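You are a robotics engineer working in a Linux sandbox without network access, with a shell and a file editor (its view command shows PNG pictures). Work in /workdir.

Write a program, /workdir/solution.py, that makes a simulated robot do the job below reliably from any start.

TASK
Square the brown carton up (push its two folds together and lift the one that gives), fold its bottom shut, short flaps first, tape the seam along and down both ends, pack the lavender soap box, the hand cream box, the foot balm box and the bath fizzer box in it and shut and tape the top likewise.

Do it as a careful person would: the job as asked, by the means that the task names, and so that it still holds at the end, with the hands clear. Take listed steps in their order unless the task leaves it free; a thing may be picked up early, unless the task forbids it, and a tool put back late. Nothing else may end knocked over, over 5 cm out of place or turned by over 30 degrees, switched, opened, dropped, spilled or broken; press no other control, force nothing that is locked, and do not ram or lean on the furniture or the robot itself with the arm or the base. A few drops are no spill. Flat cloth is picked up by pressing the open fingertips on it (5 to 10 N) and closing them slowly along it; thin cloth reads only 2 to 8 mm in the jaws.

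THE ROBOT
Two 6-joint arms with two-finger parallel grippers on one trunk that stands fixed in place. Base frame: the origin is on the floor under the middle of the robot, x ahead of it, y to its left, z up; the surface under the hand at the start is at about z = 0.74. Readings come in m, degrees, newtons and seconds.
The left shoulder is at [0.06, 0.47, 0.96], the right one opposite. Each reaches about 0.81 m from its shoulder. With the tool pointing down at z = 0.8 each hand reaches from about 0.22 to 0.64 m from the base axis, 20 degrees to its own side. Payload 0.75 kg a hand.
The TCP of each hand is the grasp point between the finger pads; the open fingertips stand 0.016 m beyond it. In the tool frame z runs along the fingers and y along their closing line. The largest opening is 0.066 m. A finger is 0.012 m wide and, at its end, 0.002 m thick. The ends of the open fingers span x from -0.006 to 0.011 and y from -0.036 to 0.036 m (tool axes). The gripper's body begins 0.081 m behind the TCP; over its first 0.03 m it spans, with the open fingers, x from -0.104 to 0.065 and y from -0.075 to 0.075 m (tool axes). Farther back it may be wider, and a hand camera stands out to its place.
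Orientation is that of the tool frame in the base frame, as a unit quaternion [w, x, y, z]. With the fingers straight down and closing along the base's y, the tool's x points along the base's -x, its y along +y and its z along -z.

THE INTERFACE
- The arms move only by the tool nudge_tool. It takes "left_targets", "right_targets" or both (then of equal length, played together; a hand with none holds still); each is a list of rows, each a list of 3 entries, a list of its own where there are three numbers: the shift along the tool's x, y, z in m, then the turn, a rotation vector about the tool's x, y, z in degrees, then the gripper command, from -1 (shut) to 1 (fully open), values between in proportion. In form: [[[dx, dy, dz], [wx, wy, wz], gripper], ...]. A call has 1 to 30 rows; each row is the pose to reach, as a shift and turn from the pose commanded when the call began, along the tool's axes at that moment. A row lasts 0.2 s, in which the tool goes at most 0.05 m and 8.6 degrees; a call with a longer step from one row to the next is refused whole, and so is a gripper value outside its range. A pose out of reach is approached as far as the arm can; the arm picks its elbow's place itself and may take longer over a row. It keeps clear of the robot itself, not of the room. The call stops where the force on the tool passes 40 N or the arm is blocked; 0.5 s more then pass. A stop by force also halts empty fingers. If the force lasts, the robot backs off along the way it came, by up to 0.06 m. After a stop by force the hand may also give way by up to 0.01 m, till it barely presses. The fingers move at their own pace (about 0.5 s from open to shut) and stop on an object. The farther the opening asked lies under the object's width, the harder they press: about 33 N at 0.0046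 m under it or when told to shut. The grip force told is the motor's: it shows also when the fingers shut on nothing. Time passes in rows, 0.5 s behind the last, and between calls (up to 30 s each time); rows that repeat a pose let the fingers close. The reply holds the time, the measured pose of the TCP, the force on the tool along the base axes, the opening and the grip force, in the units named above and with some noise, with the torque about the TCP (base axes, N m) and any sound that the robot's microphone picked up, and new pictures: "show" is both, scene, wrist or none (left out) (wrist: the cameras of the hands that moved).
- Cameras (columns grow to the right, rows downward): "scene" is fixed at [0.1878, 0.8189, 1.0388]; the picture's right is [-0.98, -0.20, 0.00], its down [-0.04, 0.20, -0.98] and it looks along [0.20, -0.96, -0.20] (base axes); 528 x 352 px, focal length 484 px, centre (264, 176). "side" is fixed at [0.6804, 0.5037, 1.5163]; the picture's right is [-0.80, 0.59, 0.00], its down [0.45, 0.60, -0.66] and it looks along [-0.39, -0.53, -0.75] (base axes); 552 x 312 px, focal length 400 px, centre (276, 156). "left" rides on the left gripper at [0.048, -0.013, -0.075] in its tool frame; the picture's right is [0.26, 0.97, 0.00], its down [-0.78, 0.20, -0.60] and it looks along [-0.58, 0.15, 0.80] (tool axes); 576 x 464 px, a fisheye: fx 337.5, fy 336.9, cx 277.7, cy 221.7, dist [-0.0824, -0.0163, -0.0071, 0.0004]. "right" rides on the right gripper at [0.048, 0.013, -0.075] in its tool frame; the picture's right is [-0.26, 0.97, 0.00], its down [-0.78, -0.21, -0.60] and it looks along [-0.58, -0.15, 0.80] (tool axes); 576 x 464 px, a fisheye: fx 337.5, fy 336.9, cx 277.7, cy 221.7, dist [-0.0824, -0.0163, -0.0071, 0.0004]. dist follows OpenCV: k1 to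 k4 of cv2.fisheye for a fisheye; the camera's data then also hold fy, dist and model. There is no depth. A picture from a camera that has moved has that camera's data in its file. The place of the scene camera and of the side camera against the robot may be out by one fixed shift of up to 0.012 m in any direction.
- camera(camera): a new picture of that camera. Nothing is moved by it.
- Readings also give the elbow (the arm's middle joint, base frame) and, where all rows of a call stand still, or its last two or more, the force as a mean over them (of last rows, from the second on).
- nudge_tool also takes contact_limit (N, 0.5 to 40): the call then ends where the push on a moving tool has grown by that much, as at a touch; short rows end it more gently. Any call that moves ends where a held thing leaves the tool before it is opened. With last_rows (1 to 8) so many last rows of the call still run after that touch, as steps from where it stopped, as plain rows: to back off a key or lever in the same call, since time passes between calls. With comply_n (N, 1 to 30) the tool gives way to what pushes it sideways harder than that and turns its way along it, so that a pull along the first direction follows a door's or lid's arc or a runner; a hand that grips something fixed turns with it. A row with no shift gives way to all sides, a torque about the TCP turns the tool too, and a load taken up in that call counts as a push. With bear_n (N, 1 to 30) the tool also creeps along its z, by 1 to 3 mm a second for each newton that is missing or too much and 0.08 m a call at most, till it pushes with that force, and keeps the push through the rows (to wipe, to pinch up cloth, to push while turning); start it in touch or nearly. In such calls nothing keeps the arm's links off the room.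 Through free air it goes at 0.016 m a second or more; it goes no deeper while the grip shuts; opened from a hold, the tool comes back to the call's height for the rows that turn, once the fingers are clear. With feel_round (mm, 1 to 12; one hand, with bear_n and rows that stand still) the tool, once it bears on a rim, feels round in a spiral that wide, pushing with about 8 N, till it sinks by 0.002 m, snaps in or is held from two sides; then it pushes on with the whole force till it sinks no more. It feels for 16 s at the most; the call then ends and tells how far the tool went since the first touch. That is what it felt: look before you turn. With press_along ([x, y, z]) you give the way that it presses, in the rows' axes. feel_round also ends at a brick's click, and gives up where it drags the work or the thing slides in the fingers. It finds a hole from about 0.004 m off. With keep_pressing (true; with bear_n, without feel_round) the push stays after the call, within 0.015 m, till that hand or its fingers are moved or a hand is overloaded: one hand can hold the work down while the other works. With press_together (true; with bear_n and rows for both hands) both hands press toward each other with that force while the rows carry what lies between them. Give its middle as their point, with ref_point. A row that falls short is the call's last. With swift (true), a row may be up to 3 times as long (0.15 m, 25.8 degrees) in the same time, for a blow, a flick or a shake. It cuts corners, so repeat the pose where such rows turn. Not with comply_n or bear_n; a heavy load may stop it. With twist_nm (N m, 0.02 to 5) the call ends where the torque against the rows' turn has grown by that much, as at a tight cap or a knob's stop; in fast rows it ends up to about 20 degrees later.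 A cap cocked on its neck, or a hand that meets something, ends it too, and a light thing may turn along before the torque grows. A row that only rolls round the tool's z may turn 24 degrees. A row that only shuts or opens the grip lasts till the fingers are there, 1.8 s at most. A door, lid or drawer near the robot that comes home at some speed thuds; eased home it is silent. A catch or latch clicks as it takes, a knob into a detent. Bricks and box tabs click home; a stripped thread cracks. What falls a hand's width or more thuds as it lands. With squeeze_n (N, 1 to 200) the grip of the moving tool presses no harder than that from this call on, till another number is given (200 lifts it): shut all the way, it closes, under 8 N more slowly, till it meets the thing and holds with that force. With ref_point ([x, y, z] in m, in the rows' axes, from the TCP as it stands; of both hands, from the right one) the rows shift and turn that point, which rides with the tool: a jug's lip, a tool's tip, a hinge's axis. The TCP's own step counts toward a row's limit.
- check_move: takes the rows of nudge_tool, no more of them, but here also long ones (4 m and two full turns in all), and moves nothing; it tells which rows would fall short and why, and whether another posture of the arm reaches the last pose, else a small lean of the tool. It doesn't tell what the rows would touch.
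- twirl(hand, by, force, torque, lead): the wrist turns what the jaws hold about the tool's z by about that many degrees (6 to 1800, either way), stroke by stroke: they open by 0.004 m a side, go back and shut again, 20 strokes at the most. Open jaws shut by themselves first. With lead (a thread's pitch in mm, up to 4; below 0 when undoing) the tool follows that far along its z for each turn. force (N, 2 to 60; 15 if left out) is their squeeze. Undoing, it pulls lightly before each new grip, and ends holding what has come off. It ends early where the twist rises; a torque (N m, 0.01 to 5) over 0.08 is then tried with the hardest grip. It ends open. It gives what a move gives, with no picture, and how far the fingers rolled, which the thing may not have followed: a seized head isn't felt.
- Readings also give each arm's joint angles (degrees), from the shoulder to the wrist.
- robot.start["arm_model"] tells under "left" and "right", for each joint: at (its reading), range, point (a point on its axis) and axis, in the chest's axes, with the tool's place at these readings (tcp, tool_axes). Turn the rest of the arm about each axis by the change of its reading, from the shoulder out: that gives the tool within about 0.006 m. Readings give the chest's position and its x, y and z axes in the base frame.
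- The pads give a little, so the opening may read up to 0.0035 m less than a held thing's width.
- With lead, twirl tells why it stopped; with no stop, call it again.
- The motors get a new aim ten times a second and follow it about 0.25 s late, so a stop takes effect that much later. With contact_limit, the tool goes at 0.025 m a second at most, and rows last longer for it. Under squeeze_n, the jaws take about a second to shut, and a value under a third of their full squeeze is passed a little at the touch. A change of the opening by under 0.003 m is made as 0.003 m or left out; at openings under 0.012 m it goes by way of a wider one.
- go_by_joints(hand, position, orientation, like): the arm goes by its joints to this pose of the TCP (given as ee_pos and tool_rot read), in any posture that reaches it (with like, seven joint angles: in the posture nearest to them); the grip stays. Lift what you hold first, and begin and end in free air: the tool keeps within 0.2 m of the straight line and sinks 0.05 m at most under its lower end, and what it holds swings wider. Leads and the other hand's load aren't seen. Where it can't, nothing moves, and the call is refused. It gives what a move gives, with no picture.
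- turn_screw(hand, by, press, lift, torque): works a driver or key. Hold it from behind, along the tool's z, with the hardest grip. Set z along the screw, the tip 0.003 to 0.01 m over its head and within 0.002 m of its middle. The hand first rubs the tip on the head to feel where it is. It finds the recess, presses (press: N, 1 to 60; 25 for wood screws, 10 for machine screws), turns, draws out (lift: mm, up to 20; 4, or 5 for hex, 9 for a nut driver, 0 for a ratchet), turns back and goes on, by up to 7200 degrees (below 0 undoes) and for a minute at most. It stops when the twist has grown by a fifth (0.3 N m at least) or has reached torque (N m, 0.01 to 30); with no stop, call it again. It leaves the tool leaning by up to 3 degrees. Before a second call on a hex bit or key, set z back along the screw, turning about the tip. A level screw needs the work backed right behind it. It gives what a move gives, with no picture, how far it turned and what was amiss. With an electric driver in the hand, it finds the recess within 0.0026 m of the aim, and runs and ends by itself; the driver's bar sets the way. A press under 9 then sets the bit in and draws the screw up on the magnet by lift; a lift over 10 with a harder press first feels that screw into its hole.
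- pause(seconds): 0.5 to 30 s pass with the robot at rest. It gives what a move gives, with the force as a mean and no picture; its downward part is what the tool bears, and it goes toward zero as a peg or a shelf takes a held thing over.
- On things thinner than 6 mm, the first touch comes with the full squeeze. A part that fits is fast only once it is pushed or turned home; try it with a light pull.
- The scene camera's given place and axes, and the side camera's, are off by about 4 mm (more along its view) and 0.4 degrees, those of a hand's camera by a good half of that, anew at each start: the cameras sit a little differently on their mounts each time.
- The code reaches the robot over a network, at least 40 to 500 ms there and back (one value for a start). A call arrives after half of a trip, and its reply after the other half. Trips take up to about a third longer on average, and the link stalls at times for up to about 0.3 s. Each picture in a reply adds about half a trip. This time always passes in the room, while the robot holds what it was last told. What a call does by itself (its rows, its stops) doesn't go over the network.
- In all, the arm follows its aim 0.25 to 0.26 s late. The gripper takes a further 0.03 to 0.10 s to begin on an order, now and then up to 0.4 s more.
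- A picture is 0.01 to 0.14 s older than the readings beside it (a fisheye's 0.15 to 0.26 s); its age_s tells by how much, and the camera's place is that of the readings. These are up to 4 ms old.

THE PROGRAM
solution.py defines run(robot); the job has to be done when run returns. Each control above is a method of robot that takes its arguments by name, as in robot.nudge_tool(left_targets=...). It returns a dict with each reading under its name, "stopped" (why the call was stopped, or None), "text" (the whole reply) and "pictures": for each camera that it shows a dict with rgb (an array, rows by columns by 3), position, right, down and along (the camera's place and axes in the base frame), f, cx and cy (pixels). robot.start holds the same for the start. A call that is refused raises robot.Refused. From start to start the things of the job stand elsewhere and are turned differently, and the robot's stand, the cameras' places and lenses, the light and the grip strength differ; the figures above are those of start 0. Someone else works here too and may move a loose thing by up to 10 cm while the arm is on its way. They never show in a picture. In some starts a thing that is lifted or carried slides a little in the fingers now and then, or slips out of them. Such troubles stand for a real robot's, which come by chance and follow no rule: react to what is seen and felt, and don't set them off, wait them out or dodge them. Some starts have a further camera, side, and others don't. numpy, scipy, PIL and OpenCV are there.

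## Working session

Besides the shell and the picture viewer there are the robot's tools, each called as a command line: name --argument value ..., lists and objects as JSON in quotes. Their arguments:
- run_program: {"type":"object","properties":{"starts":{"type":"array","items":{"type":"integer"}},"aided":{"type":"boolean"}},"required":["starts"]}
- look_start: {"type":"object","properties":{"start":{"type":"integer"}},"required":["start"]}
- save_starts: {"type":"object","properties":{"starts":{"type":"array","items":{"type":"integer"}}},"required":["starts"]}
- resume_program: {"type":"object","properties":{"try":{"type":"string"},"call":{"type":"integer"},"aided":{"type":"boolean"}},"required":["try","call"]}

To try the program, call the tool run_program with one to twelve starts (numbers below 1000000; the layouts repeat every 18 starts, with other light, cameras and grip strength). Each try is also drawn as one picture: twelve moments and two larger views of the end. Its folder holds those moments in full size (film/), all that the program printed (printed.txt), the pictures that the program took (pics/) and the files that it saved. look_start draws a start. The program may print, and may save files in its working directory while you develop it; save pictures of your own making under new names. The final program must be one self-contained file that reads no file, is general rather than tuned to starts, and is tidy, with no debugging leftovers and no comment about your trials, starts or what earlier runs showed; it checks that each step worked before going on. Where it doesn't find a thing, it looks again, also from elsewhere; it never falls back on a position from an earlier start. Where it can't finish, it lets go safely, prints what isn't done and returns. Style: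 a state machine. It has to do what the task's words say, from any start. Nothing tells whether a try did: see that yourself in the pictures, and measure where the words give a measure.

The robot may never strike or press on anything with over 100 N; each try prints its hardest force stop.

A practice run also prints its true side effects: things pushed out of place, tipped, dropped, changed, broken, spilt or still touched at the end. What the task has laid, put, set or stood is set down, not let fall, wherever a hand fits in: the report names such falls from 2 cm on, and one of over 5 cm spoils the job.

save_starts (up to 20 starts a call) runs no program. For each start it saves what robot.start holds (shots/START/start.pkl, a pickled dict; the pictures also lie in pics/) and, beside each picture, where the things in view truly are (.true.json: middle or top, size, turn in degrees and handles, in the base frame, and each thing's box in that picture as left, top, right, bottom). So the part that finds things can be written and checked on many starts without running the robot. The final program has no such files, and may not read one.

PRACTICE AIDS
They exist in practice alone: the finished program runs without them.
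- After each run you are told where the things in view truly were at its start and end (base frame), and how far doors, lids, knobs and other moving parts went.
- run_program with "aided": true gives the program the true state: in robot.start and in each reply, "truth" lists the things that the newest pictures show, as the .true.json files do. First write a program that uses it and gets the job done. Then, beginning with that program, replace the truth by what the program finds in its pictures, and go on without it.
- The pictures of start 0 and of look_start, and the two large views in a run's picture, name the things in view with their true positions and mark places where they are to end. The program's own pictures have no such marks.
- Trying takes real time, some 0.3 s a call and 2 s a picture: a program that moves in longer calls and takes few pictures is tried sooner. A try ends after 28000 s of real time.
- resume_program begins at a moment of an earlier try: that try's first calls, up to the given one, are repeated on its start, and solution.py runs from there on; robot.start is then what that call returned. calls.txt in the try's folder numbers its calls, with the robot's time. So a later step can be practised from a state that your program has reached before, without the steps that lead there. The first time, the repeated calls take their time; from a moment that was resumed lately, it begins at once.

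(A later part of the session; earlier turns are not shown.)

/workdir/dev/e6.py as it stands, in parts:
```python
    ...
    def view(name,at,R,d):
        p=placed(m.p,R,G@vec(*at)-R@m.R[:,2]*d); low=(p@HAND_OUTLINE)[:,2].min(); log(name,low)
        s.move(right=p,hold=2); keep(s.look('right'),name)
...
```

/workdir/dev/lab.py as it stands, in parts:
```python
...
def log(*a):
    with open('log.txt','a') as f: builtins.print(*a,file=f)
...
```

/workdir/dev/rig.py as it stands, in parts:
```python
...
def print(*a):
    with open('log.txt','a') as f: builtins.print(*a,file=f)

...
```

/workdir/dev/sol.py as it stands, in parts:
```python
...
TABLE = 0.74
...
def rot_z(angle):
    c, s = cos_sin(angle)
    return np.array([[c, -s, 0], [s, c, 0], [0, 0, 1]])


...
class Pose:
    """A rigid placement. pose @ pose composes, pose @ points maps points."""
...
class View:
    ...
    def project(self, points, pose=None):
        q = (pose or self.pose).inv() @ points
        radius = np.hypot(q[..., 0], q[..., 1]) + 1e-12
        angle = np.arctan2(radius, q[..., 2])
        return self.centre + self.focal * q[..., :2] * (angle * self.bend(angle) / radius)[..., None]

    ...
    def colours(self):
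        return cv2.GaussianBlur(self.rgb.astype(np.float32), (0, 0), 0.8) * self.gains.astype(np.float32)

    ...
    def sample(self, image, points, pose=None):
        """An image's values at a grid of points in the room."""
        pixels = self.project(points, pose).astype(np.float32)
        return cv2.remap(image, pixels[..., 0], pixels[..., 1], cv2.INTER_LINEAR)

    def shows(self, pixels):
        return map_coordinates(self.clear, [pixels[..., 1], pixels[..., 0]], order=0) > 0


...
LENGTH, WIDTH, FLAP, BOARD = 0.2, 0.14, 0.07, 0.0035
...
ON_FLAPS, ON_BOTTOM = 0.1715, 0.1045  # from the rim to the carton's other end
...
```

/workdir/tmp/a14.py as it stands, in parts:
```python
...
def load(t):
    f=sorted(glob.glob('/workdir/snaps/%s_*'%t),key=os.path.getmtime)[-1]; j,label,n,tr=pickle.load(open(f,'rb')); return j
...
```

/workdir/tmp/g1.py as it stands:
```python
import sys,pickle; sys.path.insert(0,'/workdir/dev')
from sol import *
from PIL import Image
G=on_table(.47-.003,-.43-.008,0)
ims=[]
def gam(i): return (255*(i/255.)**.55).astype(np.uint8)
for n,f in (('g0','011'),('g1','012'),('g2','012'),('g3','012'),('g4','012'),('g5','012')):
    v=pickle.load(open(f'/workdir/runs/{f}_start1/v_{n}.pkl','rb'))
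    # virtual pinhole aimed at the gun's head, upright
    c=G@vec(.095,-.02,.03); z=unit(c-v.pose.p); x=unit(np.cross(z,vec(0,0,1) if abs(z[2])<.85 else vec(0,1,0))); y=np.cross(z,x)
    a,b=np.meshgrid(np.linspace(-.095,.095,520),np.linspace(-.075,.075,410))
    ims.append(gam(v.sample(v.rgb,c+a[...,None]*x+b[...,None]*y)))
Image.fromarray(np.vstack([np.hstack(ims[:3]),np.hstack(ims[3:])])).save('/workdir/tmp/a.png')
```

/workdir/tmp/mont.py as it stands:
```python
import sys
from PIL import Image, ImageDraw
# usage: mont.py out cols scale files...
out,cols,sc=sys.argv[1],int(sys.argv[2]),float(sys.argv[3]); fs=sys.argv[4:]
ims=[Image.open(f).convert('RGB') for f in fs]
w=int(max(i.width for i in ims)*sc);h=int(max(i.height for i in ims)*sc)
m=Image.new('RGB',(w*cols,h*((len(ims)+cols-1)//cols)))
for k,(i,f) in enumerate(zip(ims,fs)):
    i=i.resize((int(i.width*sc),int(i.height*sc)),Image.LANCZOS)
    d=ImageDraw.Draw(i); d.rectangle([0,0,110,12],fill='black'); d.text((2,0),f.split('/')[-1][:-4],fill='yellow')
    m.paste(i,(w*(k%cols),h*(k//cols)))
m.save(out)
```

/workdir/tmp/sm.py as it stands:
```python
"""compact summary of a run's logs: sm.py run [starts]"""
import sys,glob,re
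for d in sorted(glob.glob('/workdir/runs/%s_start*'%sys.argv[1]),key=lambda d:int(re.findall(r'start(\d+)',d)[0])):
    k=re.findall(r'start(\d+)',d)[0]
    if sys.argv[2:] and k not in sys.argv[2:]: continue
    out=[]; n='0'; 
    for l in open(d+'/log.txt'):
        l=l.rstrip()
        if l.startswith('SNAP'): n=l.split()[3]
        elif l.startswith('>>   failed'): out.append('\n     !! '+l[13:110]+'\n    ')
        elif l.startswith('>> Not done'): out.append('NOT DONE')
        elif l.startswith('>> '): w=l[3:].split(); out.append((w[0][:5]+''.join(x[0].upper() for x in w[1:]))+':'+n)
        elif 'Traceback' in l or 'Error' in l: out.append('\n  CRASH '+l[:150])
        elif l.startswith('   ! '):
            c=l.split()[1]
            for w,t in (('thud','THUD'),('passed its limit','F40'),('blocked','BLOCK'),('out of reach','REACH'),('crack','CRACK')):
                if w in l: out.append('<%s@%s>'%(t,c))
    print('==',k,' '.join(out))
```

```bash
cd /workdir && grep -n "box#\|^>> \|thud\|heard" runs/098_start26/log.txt | sed -n 18,62p | cut -c1-200; python3 tmp/sm.py 098 26
```

```text
83:   box#324 [ 0.387 -0.088  0.863] yaw -12.6 up [ 0.021 -0.004 -1.   ] rms 1.3 bbf=90 btf=-2 bw=92 fbf=90 ftf=3 lbf=91 ltf=0 lw=87 rbf=98 rw=87
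86:>> fetch gun
91:>> tape
94:   ! 352 heard: rip
97:   ! 356 heard: rip
99:   ! 358 heard: rip
103:   ! 364 heard: rip
109:   ! 374 heard: rip
111:   ! 376 heard: rip
113:   ! 378 heard: rip
115:   ! 382 heard: rip
117:   ! 384 heard: rip, rip
121:>> tape end
122:   ! 387 heard: rip
131:   ! 404 heard: rip
134:   ! 408 heard: rip
137:   ! 412 heard: rip
140:   ! 416 heard: snap
143:   box#420 [ 0.39  -0.081  0.861] yaw -11.3 up [ 0.005 -0.005 -1.   ] rms 1.2 bbf=90 btf=0 bw=92 fbf=90 lbf=92 lw=87 rbf=98 rtf=0 rw=87
146:>> return gun
150:   box#446 [ 0.39  -0.082  0.861] yaw -11.5 up [-0.002  0.001 -1.   ] rms 1.3 bbf=90 btf=0 bw=92 fbf=90 ftf=0 lbf=92 ltf=0 lw=87 rbf=98 rw=87
153:>> turn over
160:   box#483 [ 0.386 -0.086  0.792] yaw 171.6 up [ 0.001 -0.003  1.   ] rms 1.3 bbf=90 btf=0 bw=92 ftf=0 lbf=91 ltf=0 lw=87 rbf=96 rtf=0 rw=87
163:>> turn over
169:   box#516 [ 0.339 -0.081  0.792] yaw 172.9 up [0. 0. 1.] rms 1.3 bbf=90 btf=3 bw=92 fbf=90 ftf=1 lbf=91 ltf=0 lw=87 rbf=95 rtf=0 rw=87
172:>> turn over
184:   box#559 [ 0.292 -0.073  0.786] yaw 173.6 up [-0.175 -0.021  0.984] rms 1.5 bbf=90 btf=4 bw=92 fbf=90 ftf=1 ltf=0 lw=87 rbf=94 rtf=0 rw=87
187:>> turn over
195:>>   failed: the hands were stopped: a row fell short
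197:   box#591 [ 0.294 -0.078  0.801] yaw 179.5 up [-0.305  0.069  0.95 ] rms 1.3 bbf=90 btf=11 bw=92 fbf=89 ftf=3 lbf=89 ltf=0 lw=87 rtf=0 rw=87
200:>> draw back
202:   box#599 [ 0.297 -0.069  0.785] yaw 178.5 up [-0.298 -0.006  0.954] rms 1.3 bbf=90 btf=4 bw=92 fbf=89 ftf=1 lbf=89 ltf=0 lw=87 rtf=0 rw=87
205:>> look again
223:   box#634 [ 0.297 -0.069  0.785] yaw 178.3 up [-0.297 -0.006  0.955] rms 1.4 bbf=90 btf=4 bw=92 fbf=89 ftf=1 lbf=89 ltf=0 lw=87 rbf=94 rtf=0 rw=87
231:>> spread flaps
236:   box#673 [0.378 0.033 0.793] yaw -163.7 up [-0.002  0.01   1.   ] rms 1.4 btf=-77 bw=92 fbf=89 ftf=-81 lbf=89 ltf=1 lw=87 rbf=94 rtf=0 rw=87
244:>> pick box
248:>> set box
250:   box#699 [0.376 0.032 0.793] yaw -163.9 up [-0.002 -0.003  1.   ] rms 1.3 bbf=89 btf=-76 bw=92 fbf=89 ftf=-81 lbf=89 ltf=1 lw=87 rtf=0 rw=87
253:>> pick box
257:>> set box
260:   box#728 [0.374 0.037 0.793] yaw -162.5 up [0.002 0.003 1.   ] rms 1.3 bbf=89 btf=-76 bw=92 ftf=-81 lbf=89 ltf=1 lw=87 rbf=89 rtf=0 rw=87
263:>> pick box
267:>> set box
269:   box#763 [0.374 0.037 0.793] yaw -162.3 up [0.002 0.003 1.   ] rms 1.3 bbf=89 btf=-76 bw=92 fbf=89 ftf=-81 ltf=1 lw=87 rbf=89 rtf=0 rw=87
== 26 surve:0 calib:16 takeS:89 clearT:91 alignF:112 sightF:122 alignF:152 sightF:166 openF:197 strai:222 standU:251 foldSF:275 foldLF:292 fetchG:325 tape:345 tapeE:386 returG:421 turnO:447 turnO:484 turnO:517 turnO:560 <REACH@587> <REACH@588> 
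     !! the hands were stopped: a row fell short
     drawB:592 lookA:600 spreaF:635 pickB:674 setB:687 pickB:700 setB:714 pickB:729 setB:748 pickB:764 setB:778 foldSF:799 foldLF:833 fetchG:853 tape:881 tapeE:920 returG:953 clearC:979 returT:995 finis:1022
```

```bash
cd /workdir && sed -n 153,232p runs/098_start26/log.txt | grep -v "tray true\|box \[\|cpu" | cut -c1-170; ls runs/098_start26/f_4[6-9]* runs/098_start26/fit_4[6-9]*; grep -n "def fit_outline" -A48 src/50_views.py src/30_camera.py | cut -d- -f3- | head -80
```

```text
>> turn over
   fit#453 [ 0.392 -0.081  0.911] yaw 169.3 skew 1.9 [90. 76. 91. 86.] share 0.46 n 552 moved [-0.  5.]
   fit#459 [ 0.394 -0.082  0.911] yaw 169.4 skew 0.2 [89. 80. 87. 85.] share 0.56 n 456 moved [1. 4.]
   fit#480 [ 0.39  -0.086  0.845] yaw 171.0 skew -2.3 [4. 3. 1. 2.] share 0.71 n 369 moved [-4. -4.]
   fit#480 [ 0.456 -0.099  0.844] yaw 168.7 skew 2.5 [66. 90. 80. 91.] share 0.34 n 365 moved [ 20. -10.]
   fit#480 [ 0.389 -0.085  0.911] yaw 170.8 skew -2.4 [91. 92. 91. 92.] share 0.72 n 536 moved [-5. -4.]
   box#483 [ 0.386 -0.086  0.792] yaw 171.6 up [ 0.001 -0.003  1.   ] rms 1.3 bbf=90 btf=0 bw=92 ftf=0 lbf=91 ltf=0 lw=87 rbf=96 rtf=0 rw=87
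   est centre [ 0.389 -0.085  0.861] yaw 170.8 skew -2.4 [91. 92. 91. 92.]
SNAP turn_over call 484 t 979.1
>> turn over
   fit#490 [ 0.389 -0.085  0.911] yaw 170.7 skew -2.9 [88. 77. 87. 71.] share 0.77 n 509 moved [0. 0.]
   fit#513 [ 0.342 -0.079  0.845] yaw 171.6 skew -2.8 [2. 4. 7. 2.] share 0.71 n 263 moved [-47.   6.]
   fit#513 [ 0.442 -0.094  0.844] yaw 171.7 skew -2.2 [89. 90. 91. 87.] share 0.42 n 412 moved [12. -2.]
   fit#513 [ 0.341 -0.082  0.911] yaw 173.5 skew -1.3 [91. 86. 91. 97.] share 0.75 n 391 moved [-48.   3.]
   box#516 [ 0.339 -0.081  0.792] yaw 172.9 up [0. 0. 1.] rms 1.3 bbf=90 btf=3 bw=92 fbf=90 ftf=1 lbf=91 ltf=0 lw=87 rbf=95 rtf=0 rw=87
   est centre [ 0.341 -0.082  0.861] yaw 173.5 skew -1.3 [91. 86. 91. 97.]
SNAP turn_over call 517 t 1056.0
>> turn over
   fit#523 [ 0.341 -0.077  0.911] yaw 172.0 skew -2.9 [91. 87. 91. 84.] share 0.71 n 417 moved [0. 6.]
   fit#544 [ 0.277 -0.073  0.845] yaw 172.5 skew -2.6 [ 4. -5. 10.  6.] share 0.39 n 286 moved [-64.   4.]
   fit#544 [ 0.402 -0.089  0.844] yaw 167.1 skew -3.6 [90. 86. 91. 90.] share 0.30 n 320 moved [19. -7.]
   fit#544 [ 0.286 -0.071  0.911] yaw 174.2 skew 0.7 [91. 89. 91. 90.] share 0.26 n 342 moved [-55.   6.]
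   fit#550 [ 0.301 -0.074  0.845] yaw 168.6 skew -5.1 [ 4. 19.  2. -6.] share 0.44 n 387 moved [-41.   3.]
   fit#550 [ 0.399 -0.082  0.844] yaw 171.9 skew -10.2 [88. 75. 91. 90.] share 0.18 n 308 moved [15.  1.]
   fit#550 [ 0.302 -0.073  0.911] yaw 167.6 skew -1.5 [91. 90. 90. 90.] share 0.27 n 336 moved [-39.   3.]
   fit#556 [ 0.296 -0.071  0.845] yaw 171.0 skew 2.1 [ 1.  6. 13. -2.] share 0.50 n 327 moved [-46.   6.]
   fit#556 [ 0.395 -0.085  0.844] yaw 169.6 skew -7.7 [83. 90. 89. 90.] share 0.39 n 341 moved [11. -3.]
   fit#556 [ 0.293 -0.07   0.911] yaw 171.4 skew 4.4 [91. 91. 91. 92.] share 0.55 n 348 moved [-48.   7.]
   box#559 [ 0.292 -0.073  0.786] yaw 173.6 up [-0.175 -0.021  0.984] rms 1.5 bbf=90 btf=4 bw=92 fbf=90 ftf=1 ltf=0 lw=87 rbf=94 rtf=0 rw=87
   est centre [ 0.293 -0.07   0.861] yaw 171.4 skew 4.4 [91. 91. 91. 92.]
SNAP turn_over call 560 t 1159.4
>> turn over
   fit#566 [ 0.313 -0.076  0.911] yaw 174.7 skew -1.8 [91. 90. 91. 89.] share 0.31 n 481 moved [20. -6.]
   fit#572 [ 0.297 -0.071  0.911] yaw 173.1 skew -3.0 [90. 99. 91. 90.] share 0.38 n 475 moved [ 4. -2.]
   fit#578 [ 0.292 -0.073  0.911] yaw 171.8 skew -1.2 [91. 82. 91. 84.] share 0.42 n 549 moved [-1. -3.]
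   ! 587 right hand out of reach, approached as far as the arm can: row 4 (row 4: the arm would meet the robot's body; short by 0.005 m and 3.0 degrees)
   ! 588 right hand out of reach, approached as far as the arm can: row 1 (row 1: the arm would meet the robot's body; short by 0.006 m and 4.0 degrees)
   TROUBLE the hands were stopped: a row fell short ['step', 'turn_over', 'work', 'expect']
#588 t=1221.0  l e[ 4.7  2.6 -2.3] 0.4° F[ 0.4  1.6 -3.1] w0.0 r e[  6.9  -3.4 -12. ] 7.2° F[ 1.2 -3.1 -7.8] w65.8
>>   failed: the hands were stopped: a row fell short
   box#591 [ 0.294 -0.078  0.801] yaw 179.5 up [-0.305  0.069  0.95 ] rms 1.3 bbf=90 btf=11 bw=92 fbf=89 ftf=3 lbf=89 ltf=0 lw=87 rtf=0 rw=87
   est centre [ 0.292 -0.073  0.861] yaw 171.8 skew -1.2 [91. 82. 91. 84.]
SNAP draw_back call 592 t 1222.7
>> draw back
   box#599 [ 0.297 -0.069  0.785] yaw 178.5 up [-0.298 -0.006  0.954] rms 1.3 bbf=90 btf=4 bw=92 fbf=89 ftf=1 lbf=89 ltf=0 lw=87 rtf=0 rw=87
   est centre [ 0.292 -0.073  0.861] yaw 171.8 skew -1.2 [91. 82. 91. 84.]
SNAP look_again call 600 t 1231.2
>> look again
   fit#610 [ 0.276 -0.078  0.911] yaw -177.7 skew -1.3 [91. 76. 86. 84.] share 0.27 n 468 moved [-16.  -6.]
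   fit#610 [ 0.294 -0.068  0.845] yaw -177.1 skew 3.4 [ 6. 17.  9. -5.] share 0.31 n 342 moved [2. 4.]
   fit#610 [ 0.282 -0.136  0.844] yaw 88.1 skew 5.2 [90. 89. 91. 90.] share 0.22 n 374 moved [-52. -57.]
   fit#610 [ 0.278 -0.078  0.911] yaw -177.5 skew -3.7 [91. 90. 87. 90.] share 0.28 n 436 moved [-14.  -5.]
   fit#616 [ 0.281 -0.07   0.911] yaw 176.2 skew -5.0 [91. 86. 91. 84.] share 0.30 n 536 moved [-11.   2.]
   fit#616 [ 0.295 -0.07   0.845] yaw -176.8 skew -6.2 [-8.  9.  7. 13.] share 0.38 n 349 moved [2. 2.]
   fit#616 [ 0.282 -0.145  0.844] yaw 94.2 skew 4.7 [91. 85. 91. 90.] share 0.21 n 496 moved [-52. -66.]
   fit#616 [ 0.281 -0.071  0.911] yaw 176.7 skew -4.5 [91. 90. 91. 90.] share 0.30 n 523 moved [-12.   2.]
   fit#622 [ 0.284 -0.077  0.911] yaw 178.3 skew -4.0 [91. 86. 91. 84.] share 0.26 n 464 moved [-8. -4.]
   fit#622 [ 0.317 -0.068  0.845] yaw 179.9 skew -0.1 [ 4. 24. 10.  7.] share 0.42 n 405 moved [25.  4.]
   fit#622 [ 0.337 -0.083  0.844] yaw 178.7 skew 1.3 [88. 90. 88. 84.] share 0.33 n 322 moved [ 3. -4.]
   fit#622 [ 0.285 -0.077  0.911] yaw 178.4 skew -4.0 [91. 94. 91. 90.] share 0.26 n 458 moved [-8. -4.]
   match 0.78 gap 1 True
   match 0.63 gap 2 True
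   match 0.75 gap 1 True
   match 0.63 gap 2 True
   box#634 [ 0.297 -0.069  0.785] yaw 178.3 up [-0.297 -0.006  0.955] rms 1.4 bbf=90 btf=4 bw=92 fbf=89 ftf=1 lbf=89 ltf=0 lw=87 rbf=94 rtf=0 rw=87
   est centre [ 0.317 -0.068  0.794] yaw 179.9 skew -0.1 [ 4. 24. 10.  7.]
SNAP spread_flaps call 635 t 1308.7
>> spread flaps
   fit#651 [0.38  0.037 0.845] yaw -165.0 skew -3.1 [6. 5. 8. 2.] share 0.55 n 304 moved [ -5. -14.]
runs/098_start26/f_480_left.png
runs/098_start26/f_480_right.png
runs/098_start26/f_490_left.png
runs/098_start26/f_490_right.png
runs/098_start26/fit_480.pkl
runs/098_start26/fit_490.pkl
src/30_camera.py:187:def fit_outline(views, test, model, spread, crisp=True, spans=(22, 14, 9, 5, 4, 3)):
    """Fit model(x), a list of convex parts, to the edges of a colour. x starts at 0 and is expected within `spread`.

    Returns x, the share of the outline in view that lies on an edge, and the number of its points in view."""
    images, x = [(view.evidence(test), view.colours() if crisp else None) for view in views], np.zeros(len(spread))

    def offsets(x):
        corners = np.vstack(model(x * spread))
        return np.concatenate([((view.project(weights @ corners) - found) * normal).sum(1) for view, weights, found, normal in edges])

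    def misfit(x):
        scaled = 4 * offsets(x) / span
        return np.r_[span / 4 * np.sign(scaled) * np.sqrt(np.log1p(scaled ** 2)), x]

    for span in spans:
        edges, count = [], 0
        for view, (image, colours) in zip(views, images):
            weights, pixels, normal = outline(view, model(x * spread))
            found, used = find_edges(view, image, pixels, normal, span, 0.45, colours)
            edges.append((view, weights[used], found[used], normal[used]))
            count += len(pixels)
        x = least_squares(misfit, x, max_nfev=10).x
    fits = (np.abs(offsets(x)) < 2).sum()
    return x * spread, fits / max(count, 1), count
```

```bash
cd /workdir && python3 tmp/mont.py /tmp/m.png 4 0.72 runs/098_start26/f_480_left.png runs/098_start26/f_480_right.png runs/098_start26/f_490_left.png runs/098_start26/f_490_right.png runs/098_start26/f_453_left.png runs/098_start26/f_453_right.png runs/098_start26/f_513_left.png runs/098_start26/f_513_right.png; sed -n 95,186p src/30_camera.py; grep -n "fit_" dev/g1.py | head; grep -n "^def is_card" -A8 src/30_camera.py
```

```text
    return np.minimum((2 * r - g - b - 0.05) / 0.13, (g - b - 0.02) / 0.04)


def is_red(r, g, b):
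    return np.minimum((r - 2 * g + b - 0.08) / 0.1, (r - b - 0.06) / 0.06)


def is_tape(r, g, b):
    return np.minimum((r - b - 0.25) / 0.1, (g - b - 0.05) / 0.05)


def is_grey(r, g, b):
    return np.minimum(is_not_mat(r, g, b), np.minimum(0.05 - (r - b), r + g + b - 0.88) / 0.03)


# ---------------------------------------------------------------- outlines

def plan_grid(frame, reach, step, height):
    """Points of a level square grid in a frame; rows follow y, columns x."""
    axis = np.arange(-round(reach / step), round(reach / step) + 1) * step
    x, y = np.meshgrid(axis, axis)
    return frame @ np.stack([x, y, np.full_like(x, height)], -1)


def match_plan(evidence, grid, parts, yaws):
    """Where on the table convex parts, seen from above, best fit evidence laid out on a grid. Returns (place, score)."""
    step = grid[0, 1, 0] - grid[0, 0, 0]
    half = int(np.linalg.norm(np.vstack(parts)[:, :2], axis=1).max() / step) + 6
    best = (None, -np.inf)
    for yaw in yaws:
        inside = np.zeros((2 * half + 1,) * 2, np.uint8)
        for part in parts:
            corners = 8 * (half + (part @ rot_z(yaw).T)[:, :2] / step)
            cv2.fillConvexPoly(inside, cv2.convexHull(np.round(corners).astype(np.int32)), 1, shift=3)
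        band = np.ones((9, 9), np.uint8)
        kernel = 2.0 * inside - 0.5 * cv2.erode(inside, band) - cv2.dilate(inside, band)
        score = cv2.filter2D(evidence, -1, kernel / np.abs(kernel).sum(), borderType=cv2.BORDER_CONSTANT)
        if score.max() > best[1]:
            best = (on_table(*grid[np.unravel_index(score.argmax(), score.shape)][:2], yaw), score.max())
    return best


def find_edges(view, image, pixels, normal, span, least, colours=None):
    """The strongest fall of an image along each normal, within span pixels, and which of them are clear edges.

    With colours given, an edge is put where they change fastest within that fall."""
    steps = np.arange(-span - 2, span + 2.01, 0.5)
    lines = pixels[:, None] + steps[None, :, None] * normal[:, None]
    if len(pixels) == 0:
        return pixels, np.zeros(0, bool)
    values, seen = cv2.remap(image, lines.astype(np.float32), None, cv2.INTER_LINEAR), view.shows(lines)
    reach = 2 if colours is None else 6
    fall = (values[:, 6 - reach:len(steps) - 6 - reach] - values[:, 6 + reach:len(steps) - 6 + reach])
    fall *= seen[:, :-12] & seen[:, 12:]
    sharpness = fall
    if colours is not None:
        tints = cv2.remap(colours, lines.astype(np.float32), None, cv2.INTER_LINEAR)
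        sharpness = np.linalg.norm(tints[:, 4:-8] - tints[:, 8:-4], axis=2) * np.clip(fall / least - 0.5, 0, 1)
    best = (sharpness * (1 - 0.3 * np.abs(steps[6:-6]) / span)).argmax(1)
    inner, rows = np.clip(best, 1, fall.shape[1] - 2), np.arange(len(pixels))
    a, b, c = (sharpness[rows, inner + k] for k in (-1, 0, 1))
    offset = steps[inner + 6] + 0.5 * np.clip(0.5 * (a - c) / np.minimum(a - 2 * b + c, -1e-6), -1, 1)
    return pixels + offset[:, None] * normal, (best == inner) & (fall[rows, inner] > least)


def outline(view, parts):
    """Points on the outline of convex parts in a view, as weights of their corners, with their pixels and normals."""
    corners = np.vstack(parts)
    ahead = unit(corners.mean(0) - view.pose.p)
    across = unit(np.cross(view.pose.R[:, 1], ahead))
    local = (corners - view.pose.p) @ np.array([across, np.cross(ahead, across), ahead]).T
    flat = local[:, :2] / np.maximum(local[:, 2:], 0.005)
    firsts = np.cumsum([0] + [len(part) for part in parts])
    hulls = [a + cv2.convexHull(flat[a:b].astype(np.float32), returnPoints=False).ravel() for a, b in zip(firsts, firsts[1:])]
    sides = [(hull, np.roll(hull, -1), unit((flat[np.roll(hull, -1)] - flat[hull])[:, ::-1] * (1, -1) + 1e-12)) for hull in hulls]
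    ends, shares = [], []
    for i, j, outward in (side for hull in sides for side in zip(*hull)):
        count = int(np.linalg.norm(corners[j] - corners[i]) / 0.006 + 0.7)
        t = (np.arange(count)[:, None] + 0.5) / max(count, 1)
        between = local[i] + t * (local[j] - local[i])
        beside = between[:, :2] / np.maximum(between[:, 2:], 0.005) + 0.008 * outward
        free = np.all([((beside[:, None] - flat[a]) * n).sum(2).max(1) > 0 for a, _, n in sides], axis=0)
        ends += [(i, j)] * free.sum()
        shares += list(t[free])
    first, last = np.eye(len(corners))[np.reshape(ends, (-1, 2)).astype(int).T]
    weights = first + np.reshape(shares, (-1, 1)) * (last - first)
    pixels = view.project(weights @ corners)
    normal = unit(view.project((weights + 0.01 * (last - first)) @ corners) - pixels)[:, ::-1] * (1, -1)
    seen = view.shows(pixels)
    return weights[seen], pixels[seen], normal[seen]


17:    if not os.path.exists('fit_%03d.pkl'%n): pickle.dump((c,views,J.robot.truth),open('fit_%03d.pkl'%n,'wb'))
94:def is_card(r, g, b):
95-    return np.minimum((2 * r - g - b - 0.05) / 0.13, (g - b - 0.02) / 0.04)
96-
97-
98-def is_red(r, g, b):
99-    return np.minimum((r - 2 * g + b - 0.08) / 0.1, (r - b - 0.06) / 0.06)
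100-
101-
102-def is_tape(r, g, b):
```

View /tmp/m.png

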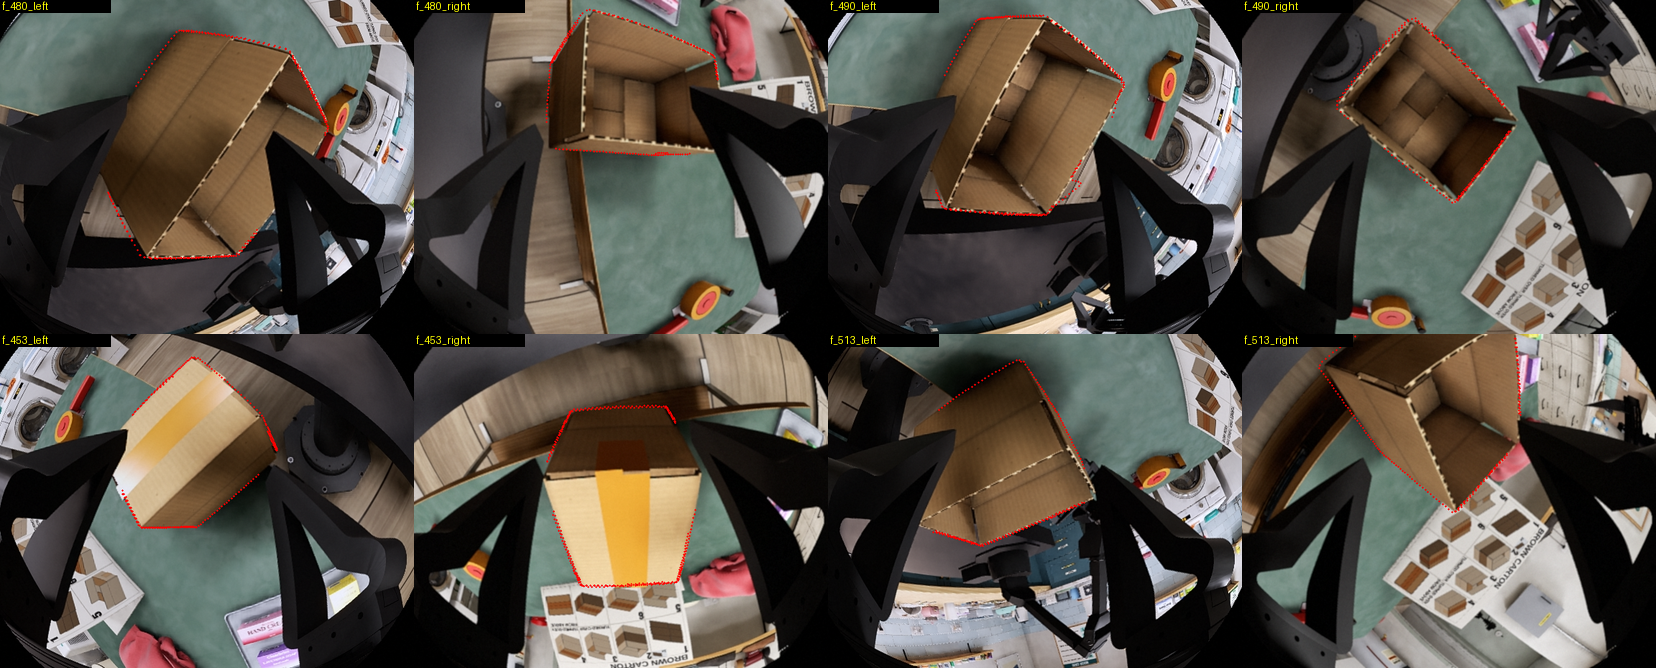

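```bash
cd /workdir && sed -n 1,40p dev/g1.py | cut -c1-220; sed -n 1,93p src/30_camera.py | grep -n "def \|class " ; sed -n 20,80p src/30_camera.py
```

```text
"""run the real states with logging; settings in dev/cfg.py"""
from lab import *
import cfg, traceback
J=None
def wrap_method(cls,name,after):
    f=getattr(cls,name)
    def g(*a,**k):
        r=f(*a,**k); after(r,*a,**k); return r
    setattr(cls,name,g)
def draw(view,parts,name):
    im=np.ascontiguousarray(view.rgb).copy()
    for p in outline(view,parts)[1]: cv2.circle(im,(int(p[0]),int(p[1])),1,(255,0,0),-1)
    Image.fromarray(im).save(name)
def fitted(r,c,views,*a,**k):
    n=J.robot.n
    log('   fit#%d'%n,r[0].rim.p,'yaw %.1f skew %.1f'%(r[0].rim.yaw,r[0].skew),np.round(r[0].angles),'share %.2f n %d'%r[1:],'moved',np.round(1e3*(r[0].rim.p-c.rim.p)[:2]))
    if not os.path.exists('fit_%03d.pkl'%n): pickle.dump((c,views,J.robot.truth),open('fit_%03d.pkl'%n,'wb'))
    for v in views: draw(v,r[0].parts(),'f_%03d_%s.png'%(n,v.hand))
def packed(job):
    t=job.robot.truth; U=cfg.true_rim(job)
    for n in BOXES:
        if n not in job.boxes and n in t: log('   ',n,'in carton',np.round(1e3*(U.inv()@np.array(t[n]['centre'])-(0,0,FLOOR))),'yaw %.0f'%wrap(t[n]['yaw']-U.yaw),'tilt',t[n].get('tilt'))
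def things(job,tag):
    tap=job.robot; cams=[c for c in ('side','scene') if c in CAMS]
    pic(job,'scene',tag); t=tap.truth; fr=tap.fresh
    if job.carton is None and job.flat is not None:
        F=true_flat(job); log('   flat true',F.p,'%.1f'%F.yaw,'est-true',np.round((job.flat.p-F.p)*1e3),'%.1f'%(job.flat.yaw-F.yaw))
    elif job.carton is not None:
        try: truth_box(job,off=(0,0,0),cams=cams)
        except Exception as e: log('   no truth box',e)
        c=job.carton; log('   est centre',c.rim@vec(0,0,-.0505),'yaw %.1f skew %.1f'%(c.rim.yaw,c.skew),np.round(c.angles))
    if tag=='set_box' and not job.boxes: packed(job)
    if tag in ('take_stock','clear_tray','return_tray','spread_flaps','look_again'):
        g=t['grey gift tray']; log('   tray true',g['centre'],g['yaw'],'est-true',np.round((job.tray.p-g['centre'])*1e3))
        for n,p in job.boxes.items(): log('   ',n,t[n]['centre'],t[n]['yaw'],np.round((p.p-t[n]['centre'])[:2]*1e3),'%.0f'%(wrap(4*(p.yaw-t[n]['yaw']))/4))
def run(robot):
    global J,CAMS
    J,label=begin(robot); J.robot.verbose=cfg.VERBOSE
    CAMS=getattr(J,'cams',None) or list(robot.start['pictures']); J.cams=CAMS
    wrap_method(Carton,'search',fitted)
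11:def camera_pose(picture):
16:def true_camera(hand, joints, mount, errors):
22:class View:
25:    def __init__(self, picture, arm):
34:    def bend(self, angle):
39:    def project(self, points, pose=None):
45:    def unobstructed(self, opening):
57:    def white_balance(self, gains):
64:    def colours(self):
67:    def evidence(self, test):
73:    def sample(self, image, points, pose=None):
78:    def shows(self, pixels):
82:def is_mat(r, g, b):
86:def is_surely_mat(r, g, b):
90:def is_not_mat(r, g, b):


class View:
    """A picture from a hand's fisheye camera, with the place it was taken from."""

    def __init__(self, picture, arm):
        self.focal, self.centre = vec(picture["f"], picture["fy"]), vec(picture["cx"], picture["cy"])
        self.dist = np.array(picture["dist"], float)
        self.hand, self.joints, self.mount = arm.hand, arm.read_joints(), arm.read_pose().inv() @ camera_pose(picture)
        self.pose = true_camera(arm.hand, self.joints, self.mount, arm.errors)
        self.rgb = np.asarray(picture["rgb"])
        self.clear = self.unobstructed(arm.width)
        self.gains = arm.gains = self.white_balance(arm.gains)

    def bend(self, angle):
        t = np.minimum(angle, 1.25) ** 2
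        k = self.dist
        return 1 + t * (k[0] + t * (k[1] + t * (k[2] + t * k[3])))

    def project(self, points, pose=None):
        q = (pose or self.pose).inv() @ points
        radius = np.hypot(q[..., 0], q[..., 1]) + 1e-12
        angle = np.arctan2(radius, q[..., 2])
        return self.centre + self.focal * q[..., :2] * (angle * self.bend(angle) / radius)[..., None]

    def unobstructed(self, opening):
        """1 where the picture shows the room, 0 on the fingers and outside the lens's circle."""
        mask = np.zeros(self.rgb.shape[:2], np.uint8)
        cv2.circle(mask, tuple(int(v) for v in self.centre), 305, 1, -1)
        for side in (-1, 1):
            corners = (FINGER_CORNERS + (0, opening / 2, 0)) * (1, side, 1)
            hull = cv2.convexHull(self.project(corners, self.mount).astype(np.int32))
            cv2.fillConvexPoly(mask, hull, 0)
            cv2.polylines(mask, [hull], True, 0, 26)
        mask[:2] = mask[-2:] = mask[:, :2] = mask[:, -2:] = 0
        return mask

    def white_balance(self, gains):
        """Gains that give the green table top its usual colour; the given ones where too little of it shows."""
        pixels = cv2.blur(self.rgb, (3, 3))[::3, ::3][self.clear[::3, ::3] > 0].astype(float)
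        (r, g, b), total = pixels.T, pixels.sum(1) + 30
        green = (np.abs((g - r) / total - 0.08) < 0.05) & (np.abs((g - b) / total - 0.02) < 0.05) & (total > 170)
        return MAT_COLOUR / np.median(pixels[green], axis=0) if green.sum() > 1500 else gains

    def colours(self):
        return cv2.GaussianBlur(self.rgb.astype(np.float32), (0, 0), 0.8) * self.gains.astype(np.float32)

    def evidence(self, test):
        """A picture of how well each pixel passes a colour test, from -1 to 1; 0 where the room is hidden."""
        colours = self.colours()
        r, g, b = (colours / (colours.sum(2, keepdims=True) + 30)).transpose(2, 0, 1)
        return np.clip(test(r, g, b), -1, 1).astype(np.float32) * self.clear

    def sample(self, image, points, pose=None):
        """An image's values at a grid of points in the room."""
        pixels = self.project(points, pose).astype(np.float32)
        return cv2.remap(image, pixels[..., 0], pixels[..., 1], cv2.INTER_LINEAR)

    def shows(self, pixels):
        return map_coordinates(self.clear, [pixels[..., 1], pixels[..., 0]], order=0) > 0
```

```bash
cd /workdir && cat > tmp/a33.py <<'E'
import sys,glob,re,pickle; sys.path.insert(0,'/workdir/dev')
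from lab import *
data=[]
for d in sorted(glob.glob('/workdir/runs/0[89]*_start*')):
    try: L=open(d+'/log.txt').read().split('\n')
    except: continue
    state=None; k=0; seen=set()
    for i,l in enumerate(L):
        if l.startswith('>> ') and 'failed' not in l: prev,state=state,l[3:]; t0=None
        m=re.match(r'\s+fit#(\d+) \[(.*?)\] yaw (\S+)',l)
        if m and state in('turn over','clear carton'):
            n=int(m.group(1))
            if n in seen or not os.path.exists(d+'/fit_%03d.pkl'%n): continue
            seen.add(n); t0=t0 or n
            closed = state=='clear carton' or (n-t0<14 and prev=='return gun')
            if state=='turn over' and prev!='return gun' and '098_start26' not in d: continue
            p=[float(x) for x in m.group(2).split()]
            try: c,views,tr=pickle.load(open(d+'/fit_%03d.pkl'%n,'rb'))
            except Exception as e: continue
            top=Pose((p[0],p[1],TABLE+(ON_BOTTOM if state=='clear carton' else ON_FLAPS)+BOARD),rot_z(float(m.group(3))))
            data.append((d[-11:]+'_%d'%n,closed,top,views))
print(len(data),sum(x[1] for x in data))
pickle.dump(data,open('/tmp/tops.pkl','wb'))
g=np.stack(np.meshgrid(np.arange(-.1,.1,.002),np.arange(-.07,.07,.002)),-1); G=np.dstack([g,np.zeros(g.shape[:2])])
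for cl in (True,False):
    T=[]
    for name,closed,top,views in data:
        if closed==cl:
            for v in views[:2]: T.append(np.pad(v.sample(v.rgb*v.clear[...,None],top@G),((1,1),(1,1),(0,0))))
    T=T[-112:]
    while len(T)%16: T.append(T[0]*0)
    im=np.vstack([np.hstack(T[i:i+16]) for i in range(0,len(T),16)])
    Image.fromarray(im).save('/tmp/top%d.png'%cl)
Image.fromarray(np.vstack([np.array(Image.open('/tmp/top%d.png'%c)) for c in (1,0)])).save('/tmp/m.png')
E
python3 tmp/a33.py
```

```text
67 40
```

View /tmp/m.png

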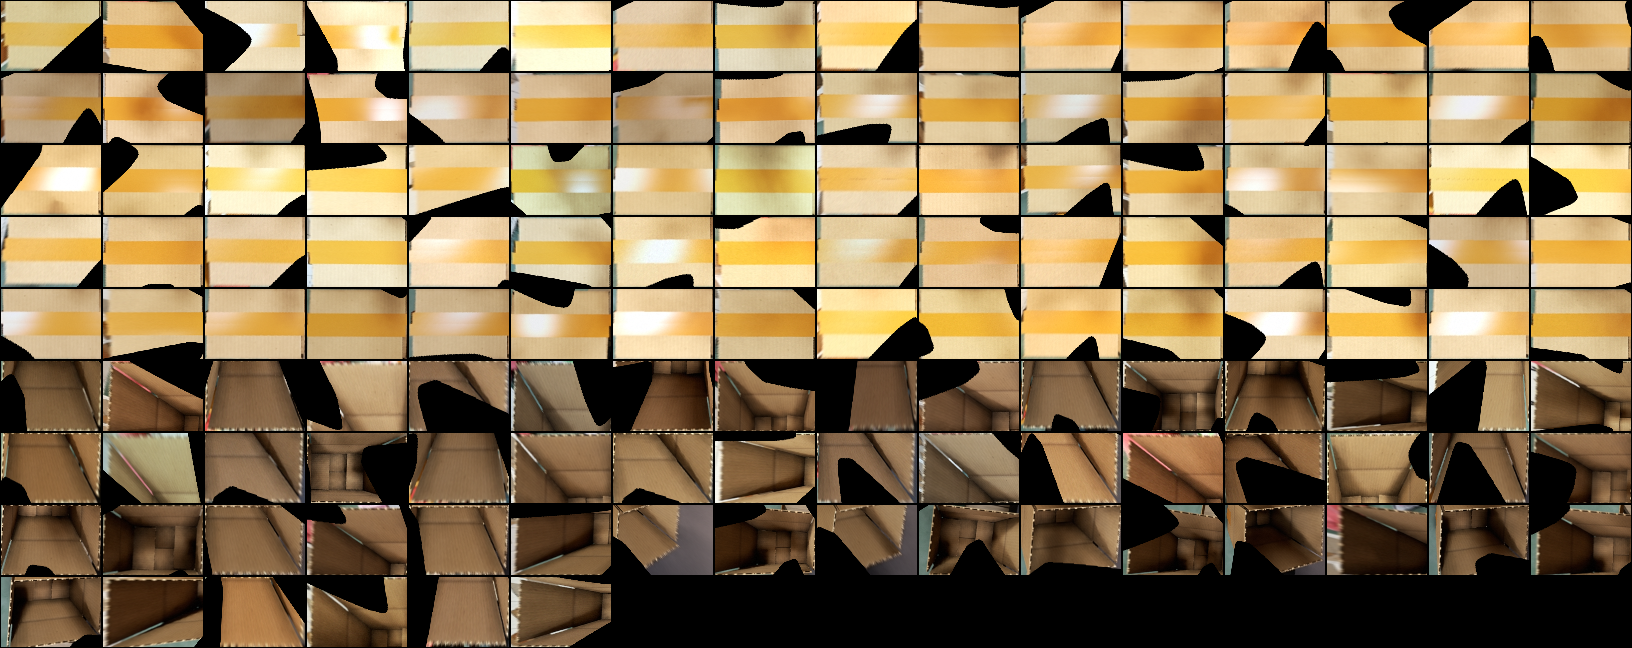

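```bash
cd /workdir && cat > tmp/a34.py <<'E'
import sys,glob,re,pickle; sys.path.insert(0,'/workdir/dev')
from lab import *
data=pickle.load(open('/tmp/tops.pkl','rb'))
def band(view, top):
    """How clearly a band of tape shows along the middle of a level plane: it is yellower than the card on both sides, or it glares."""
    red, _, blue = view.colours().transpose(2, 0, 1)
    tint = (red - blue) / (red + blue + 20)
    best = 0
    for middle in np.arange(-0.018, 0.019, 0.003):
        grid = top @ np.array([[(x, middle + y, 0) for x in np.linspace(-0.085, 0.085, 30)] for y in (-0.033, -0.017, 0.017, 0.033)])
        a, b, c, d = view.sample(tint, grid)
        steps = np.sqrt(np.maximum((b - a) * (c - d), 0)) * view.shows(view.project(grid)).all(0)
        best = max(best, np.percentile(steps, 60))
    return best
for cl in (True,False):
    S=[(sorted([band(v,top) for v in views]),name) for name,closed,top,views in data if closed==cl]
    print(cl,'max',np.round(sorted(s[0][-1] for s in S),3)); print('   min',np.round(sorted(s[0][0] for s in S),3))
E
python3 tmp/a34.py
```

```text
True max [0.097 0.132 0.202 0.224 0.264 0.272 0.283 0.283 0.294 0.294 0.303 0.314 0.318 0.319 0.337 0.343 0.343 0.353 0.356 0.357 0.362 0.366 0.367 0.369 0.374 0.375 0.376 0.378
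 0.379 0.382 0.382 0.383 0.387 0.393 0.397 0.397 0.401 0.402 0.411 0.412]
   min [0.052 0.056 0.066 0.071 0.088 0.105 0.116 0.118 0.12  0.123 0.13  0.135 0.144 0.147 0.158 0.158 0.162 0.171 0.173 0.174 0.194 0.198 0.201 0.205 0.213 0.216 0.222 0.227
 0.238 0.239 0.241 0.251 0.254 0.276 0.287 0.294 0.296 0.307 0.31  0.333]
False max [0.003 0.003 0.004 0.005 0.006 0.009 0.01  0.01  0.01  0.011 0.012 0.012 0.013 0.014 0.016 0.017 0.019 0.021 0.022 0.024 0.026 0.027 0.033 0.041 0.043 0.048 0.066]
   min [0.    0.    0.    0.    0.    0.    0.    0.    0.    0.    0.    0.    0.001 0.001 0.003 0.003 0.004 0.005 0.005 0.006 0.007 0.008 0.009 0.023 0.025 0.027 0.041]
```

```bash
cd /workdir && cat > tmp/a34.py <<'E'
import sys,glob,re,pickle; sys.path.insert(0,'/workdir/dev')
from lab import *
data=pickle.load(open('/tmp/tops.pkl','rb'))
def band(view, top, k, pc):
    red, _, blue = view.colours().transpose(2, 0, 1)
    tint = (red - blue) / (red + blue + 20)
    best = -1
    for middle in np.arange(-0.018, 0.019, 0.003):
        grid = top @ np.array([[(x, middle + y, 0) for x in np.linspace(-0.085, 0.085, 30)] for y in (-0.035, -0.015, 0.015, 0.035)])
        a, b, c, d = view.sample(tint, grid)
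        steps = (np.sqrt(np.maximum((b - a) * (c - d), 0)) - k*np.abs(a-d)) * view.shows(view.project(grid)).all(0)
        best = max(best, np.percentile(steps, pc))
    return best
for k,pc in ((1,60),(1,75),(2,75),(2,60)):
  for cl in (True,False):
    S=sorted(max(band(v,top,k,pc) for v in views) for name,closed,top,views in data if closed==cl)
    print(k,pc,cl,np.round(S[:5] if cl else S[-5:],3))
E
python3 tmp/a34.py
```

```text
1 60 True [0.072 0.143 0.203 0.219 0.249]
1 60 False [0.001 0.002 0.004 0.005 0.009]
1 75 True [0.108 0.207 0.264 0.265 0.272]
1 75 False [0.011 0.021 0.021 0.024 0.037]
2 75 True [0.085 0.194 0.223 0.252 0.257]
2 75 False [-0.     0.002  0.007  0.011  0.013]
2 60 True [0.051 0.127 0.195 0.208 0.215]
2 60 False [0. 0. 0. 0. 0.]
```

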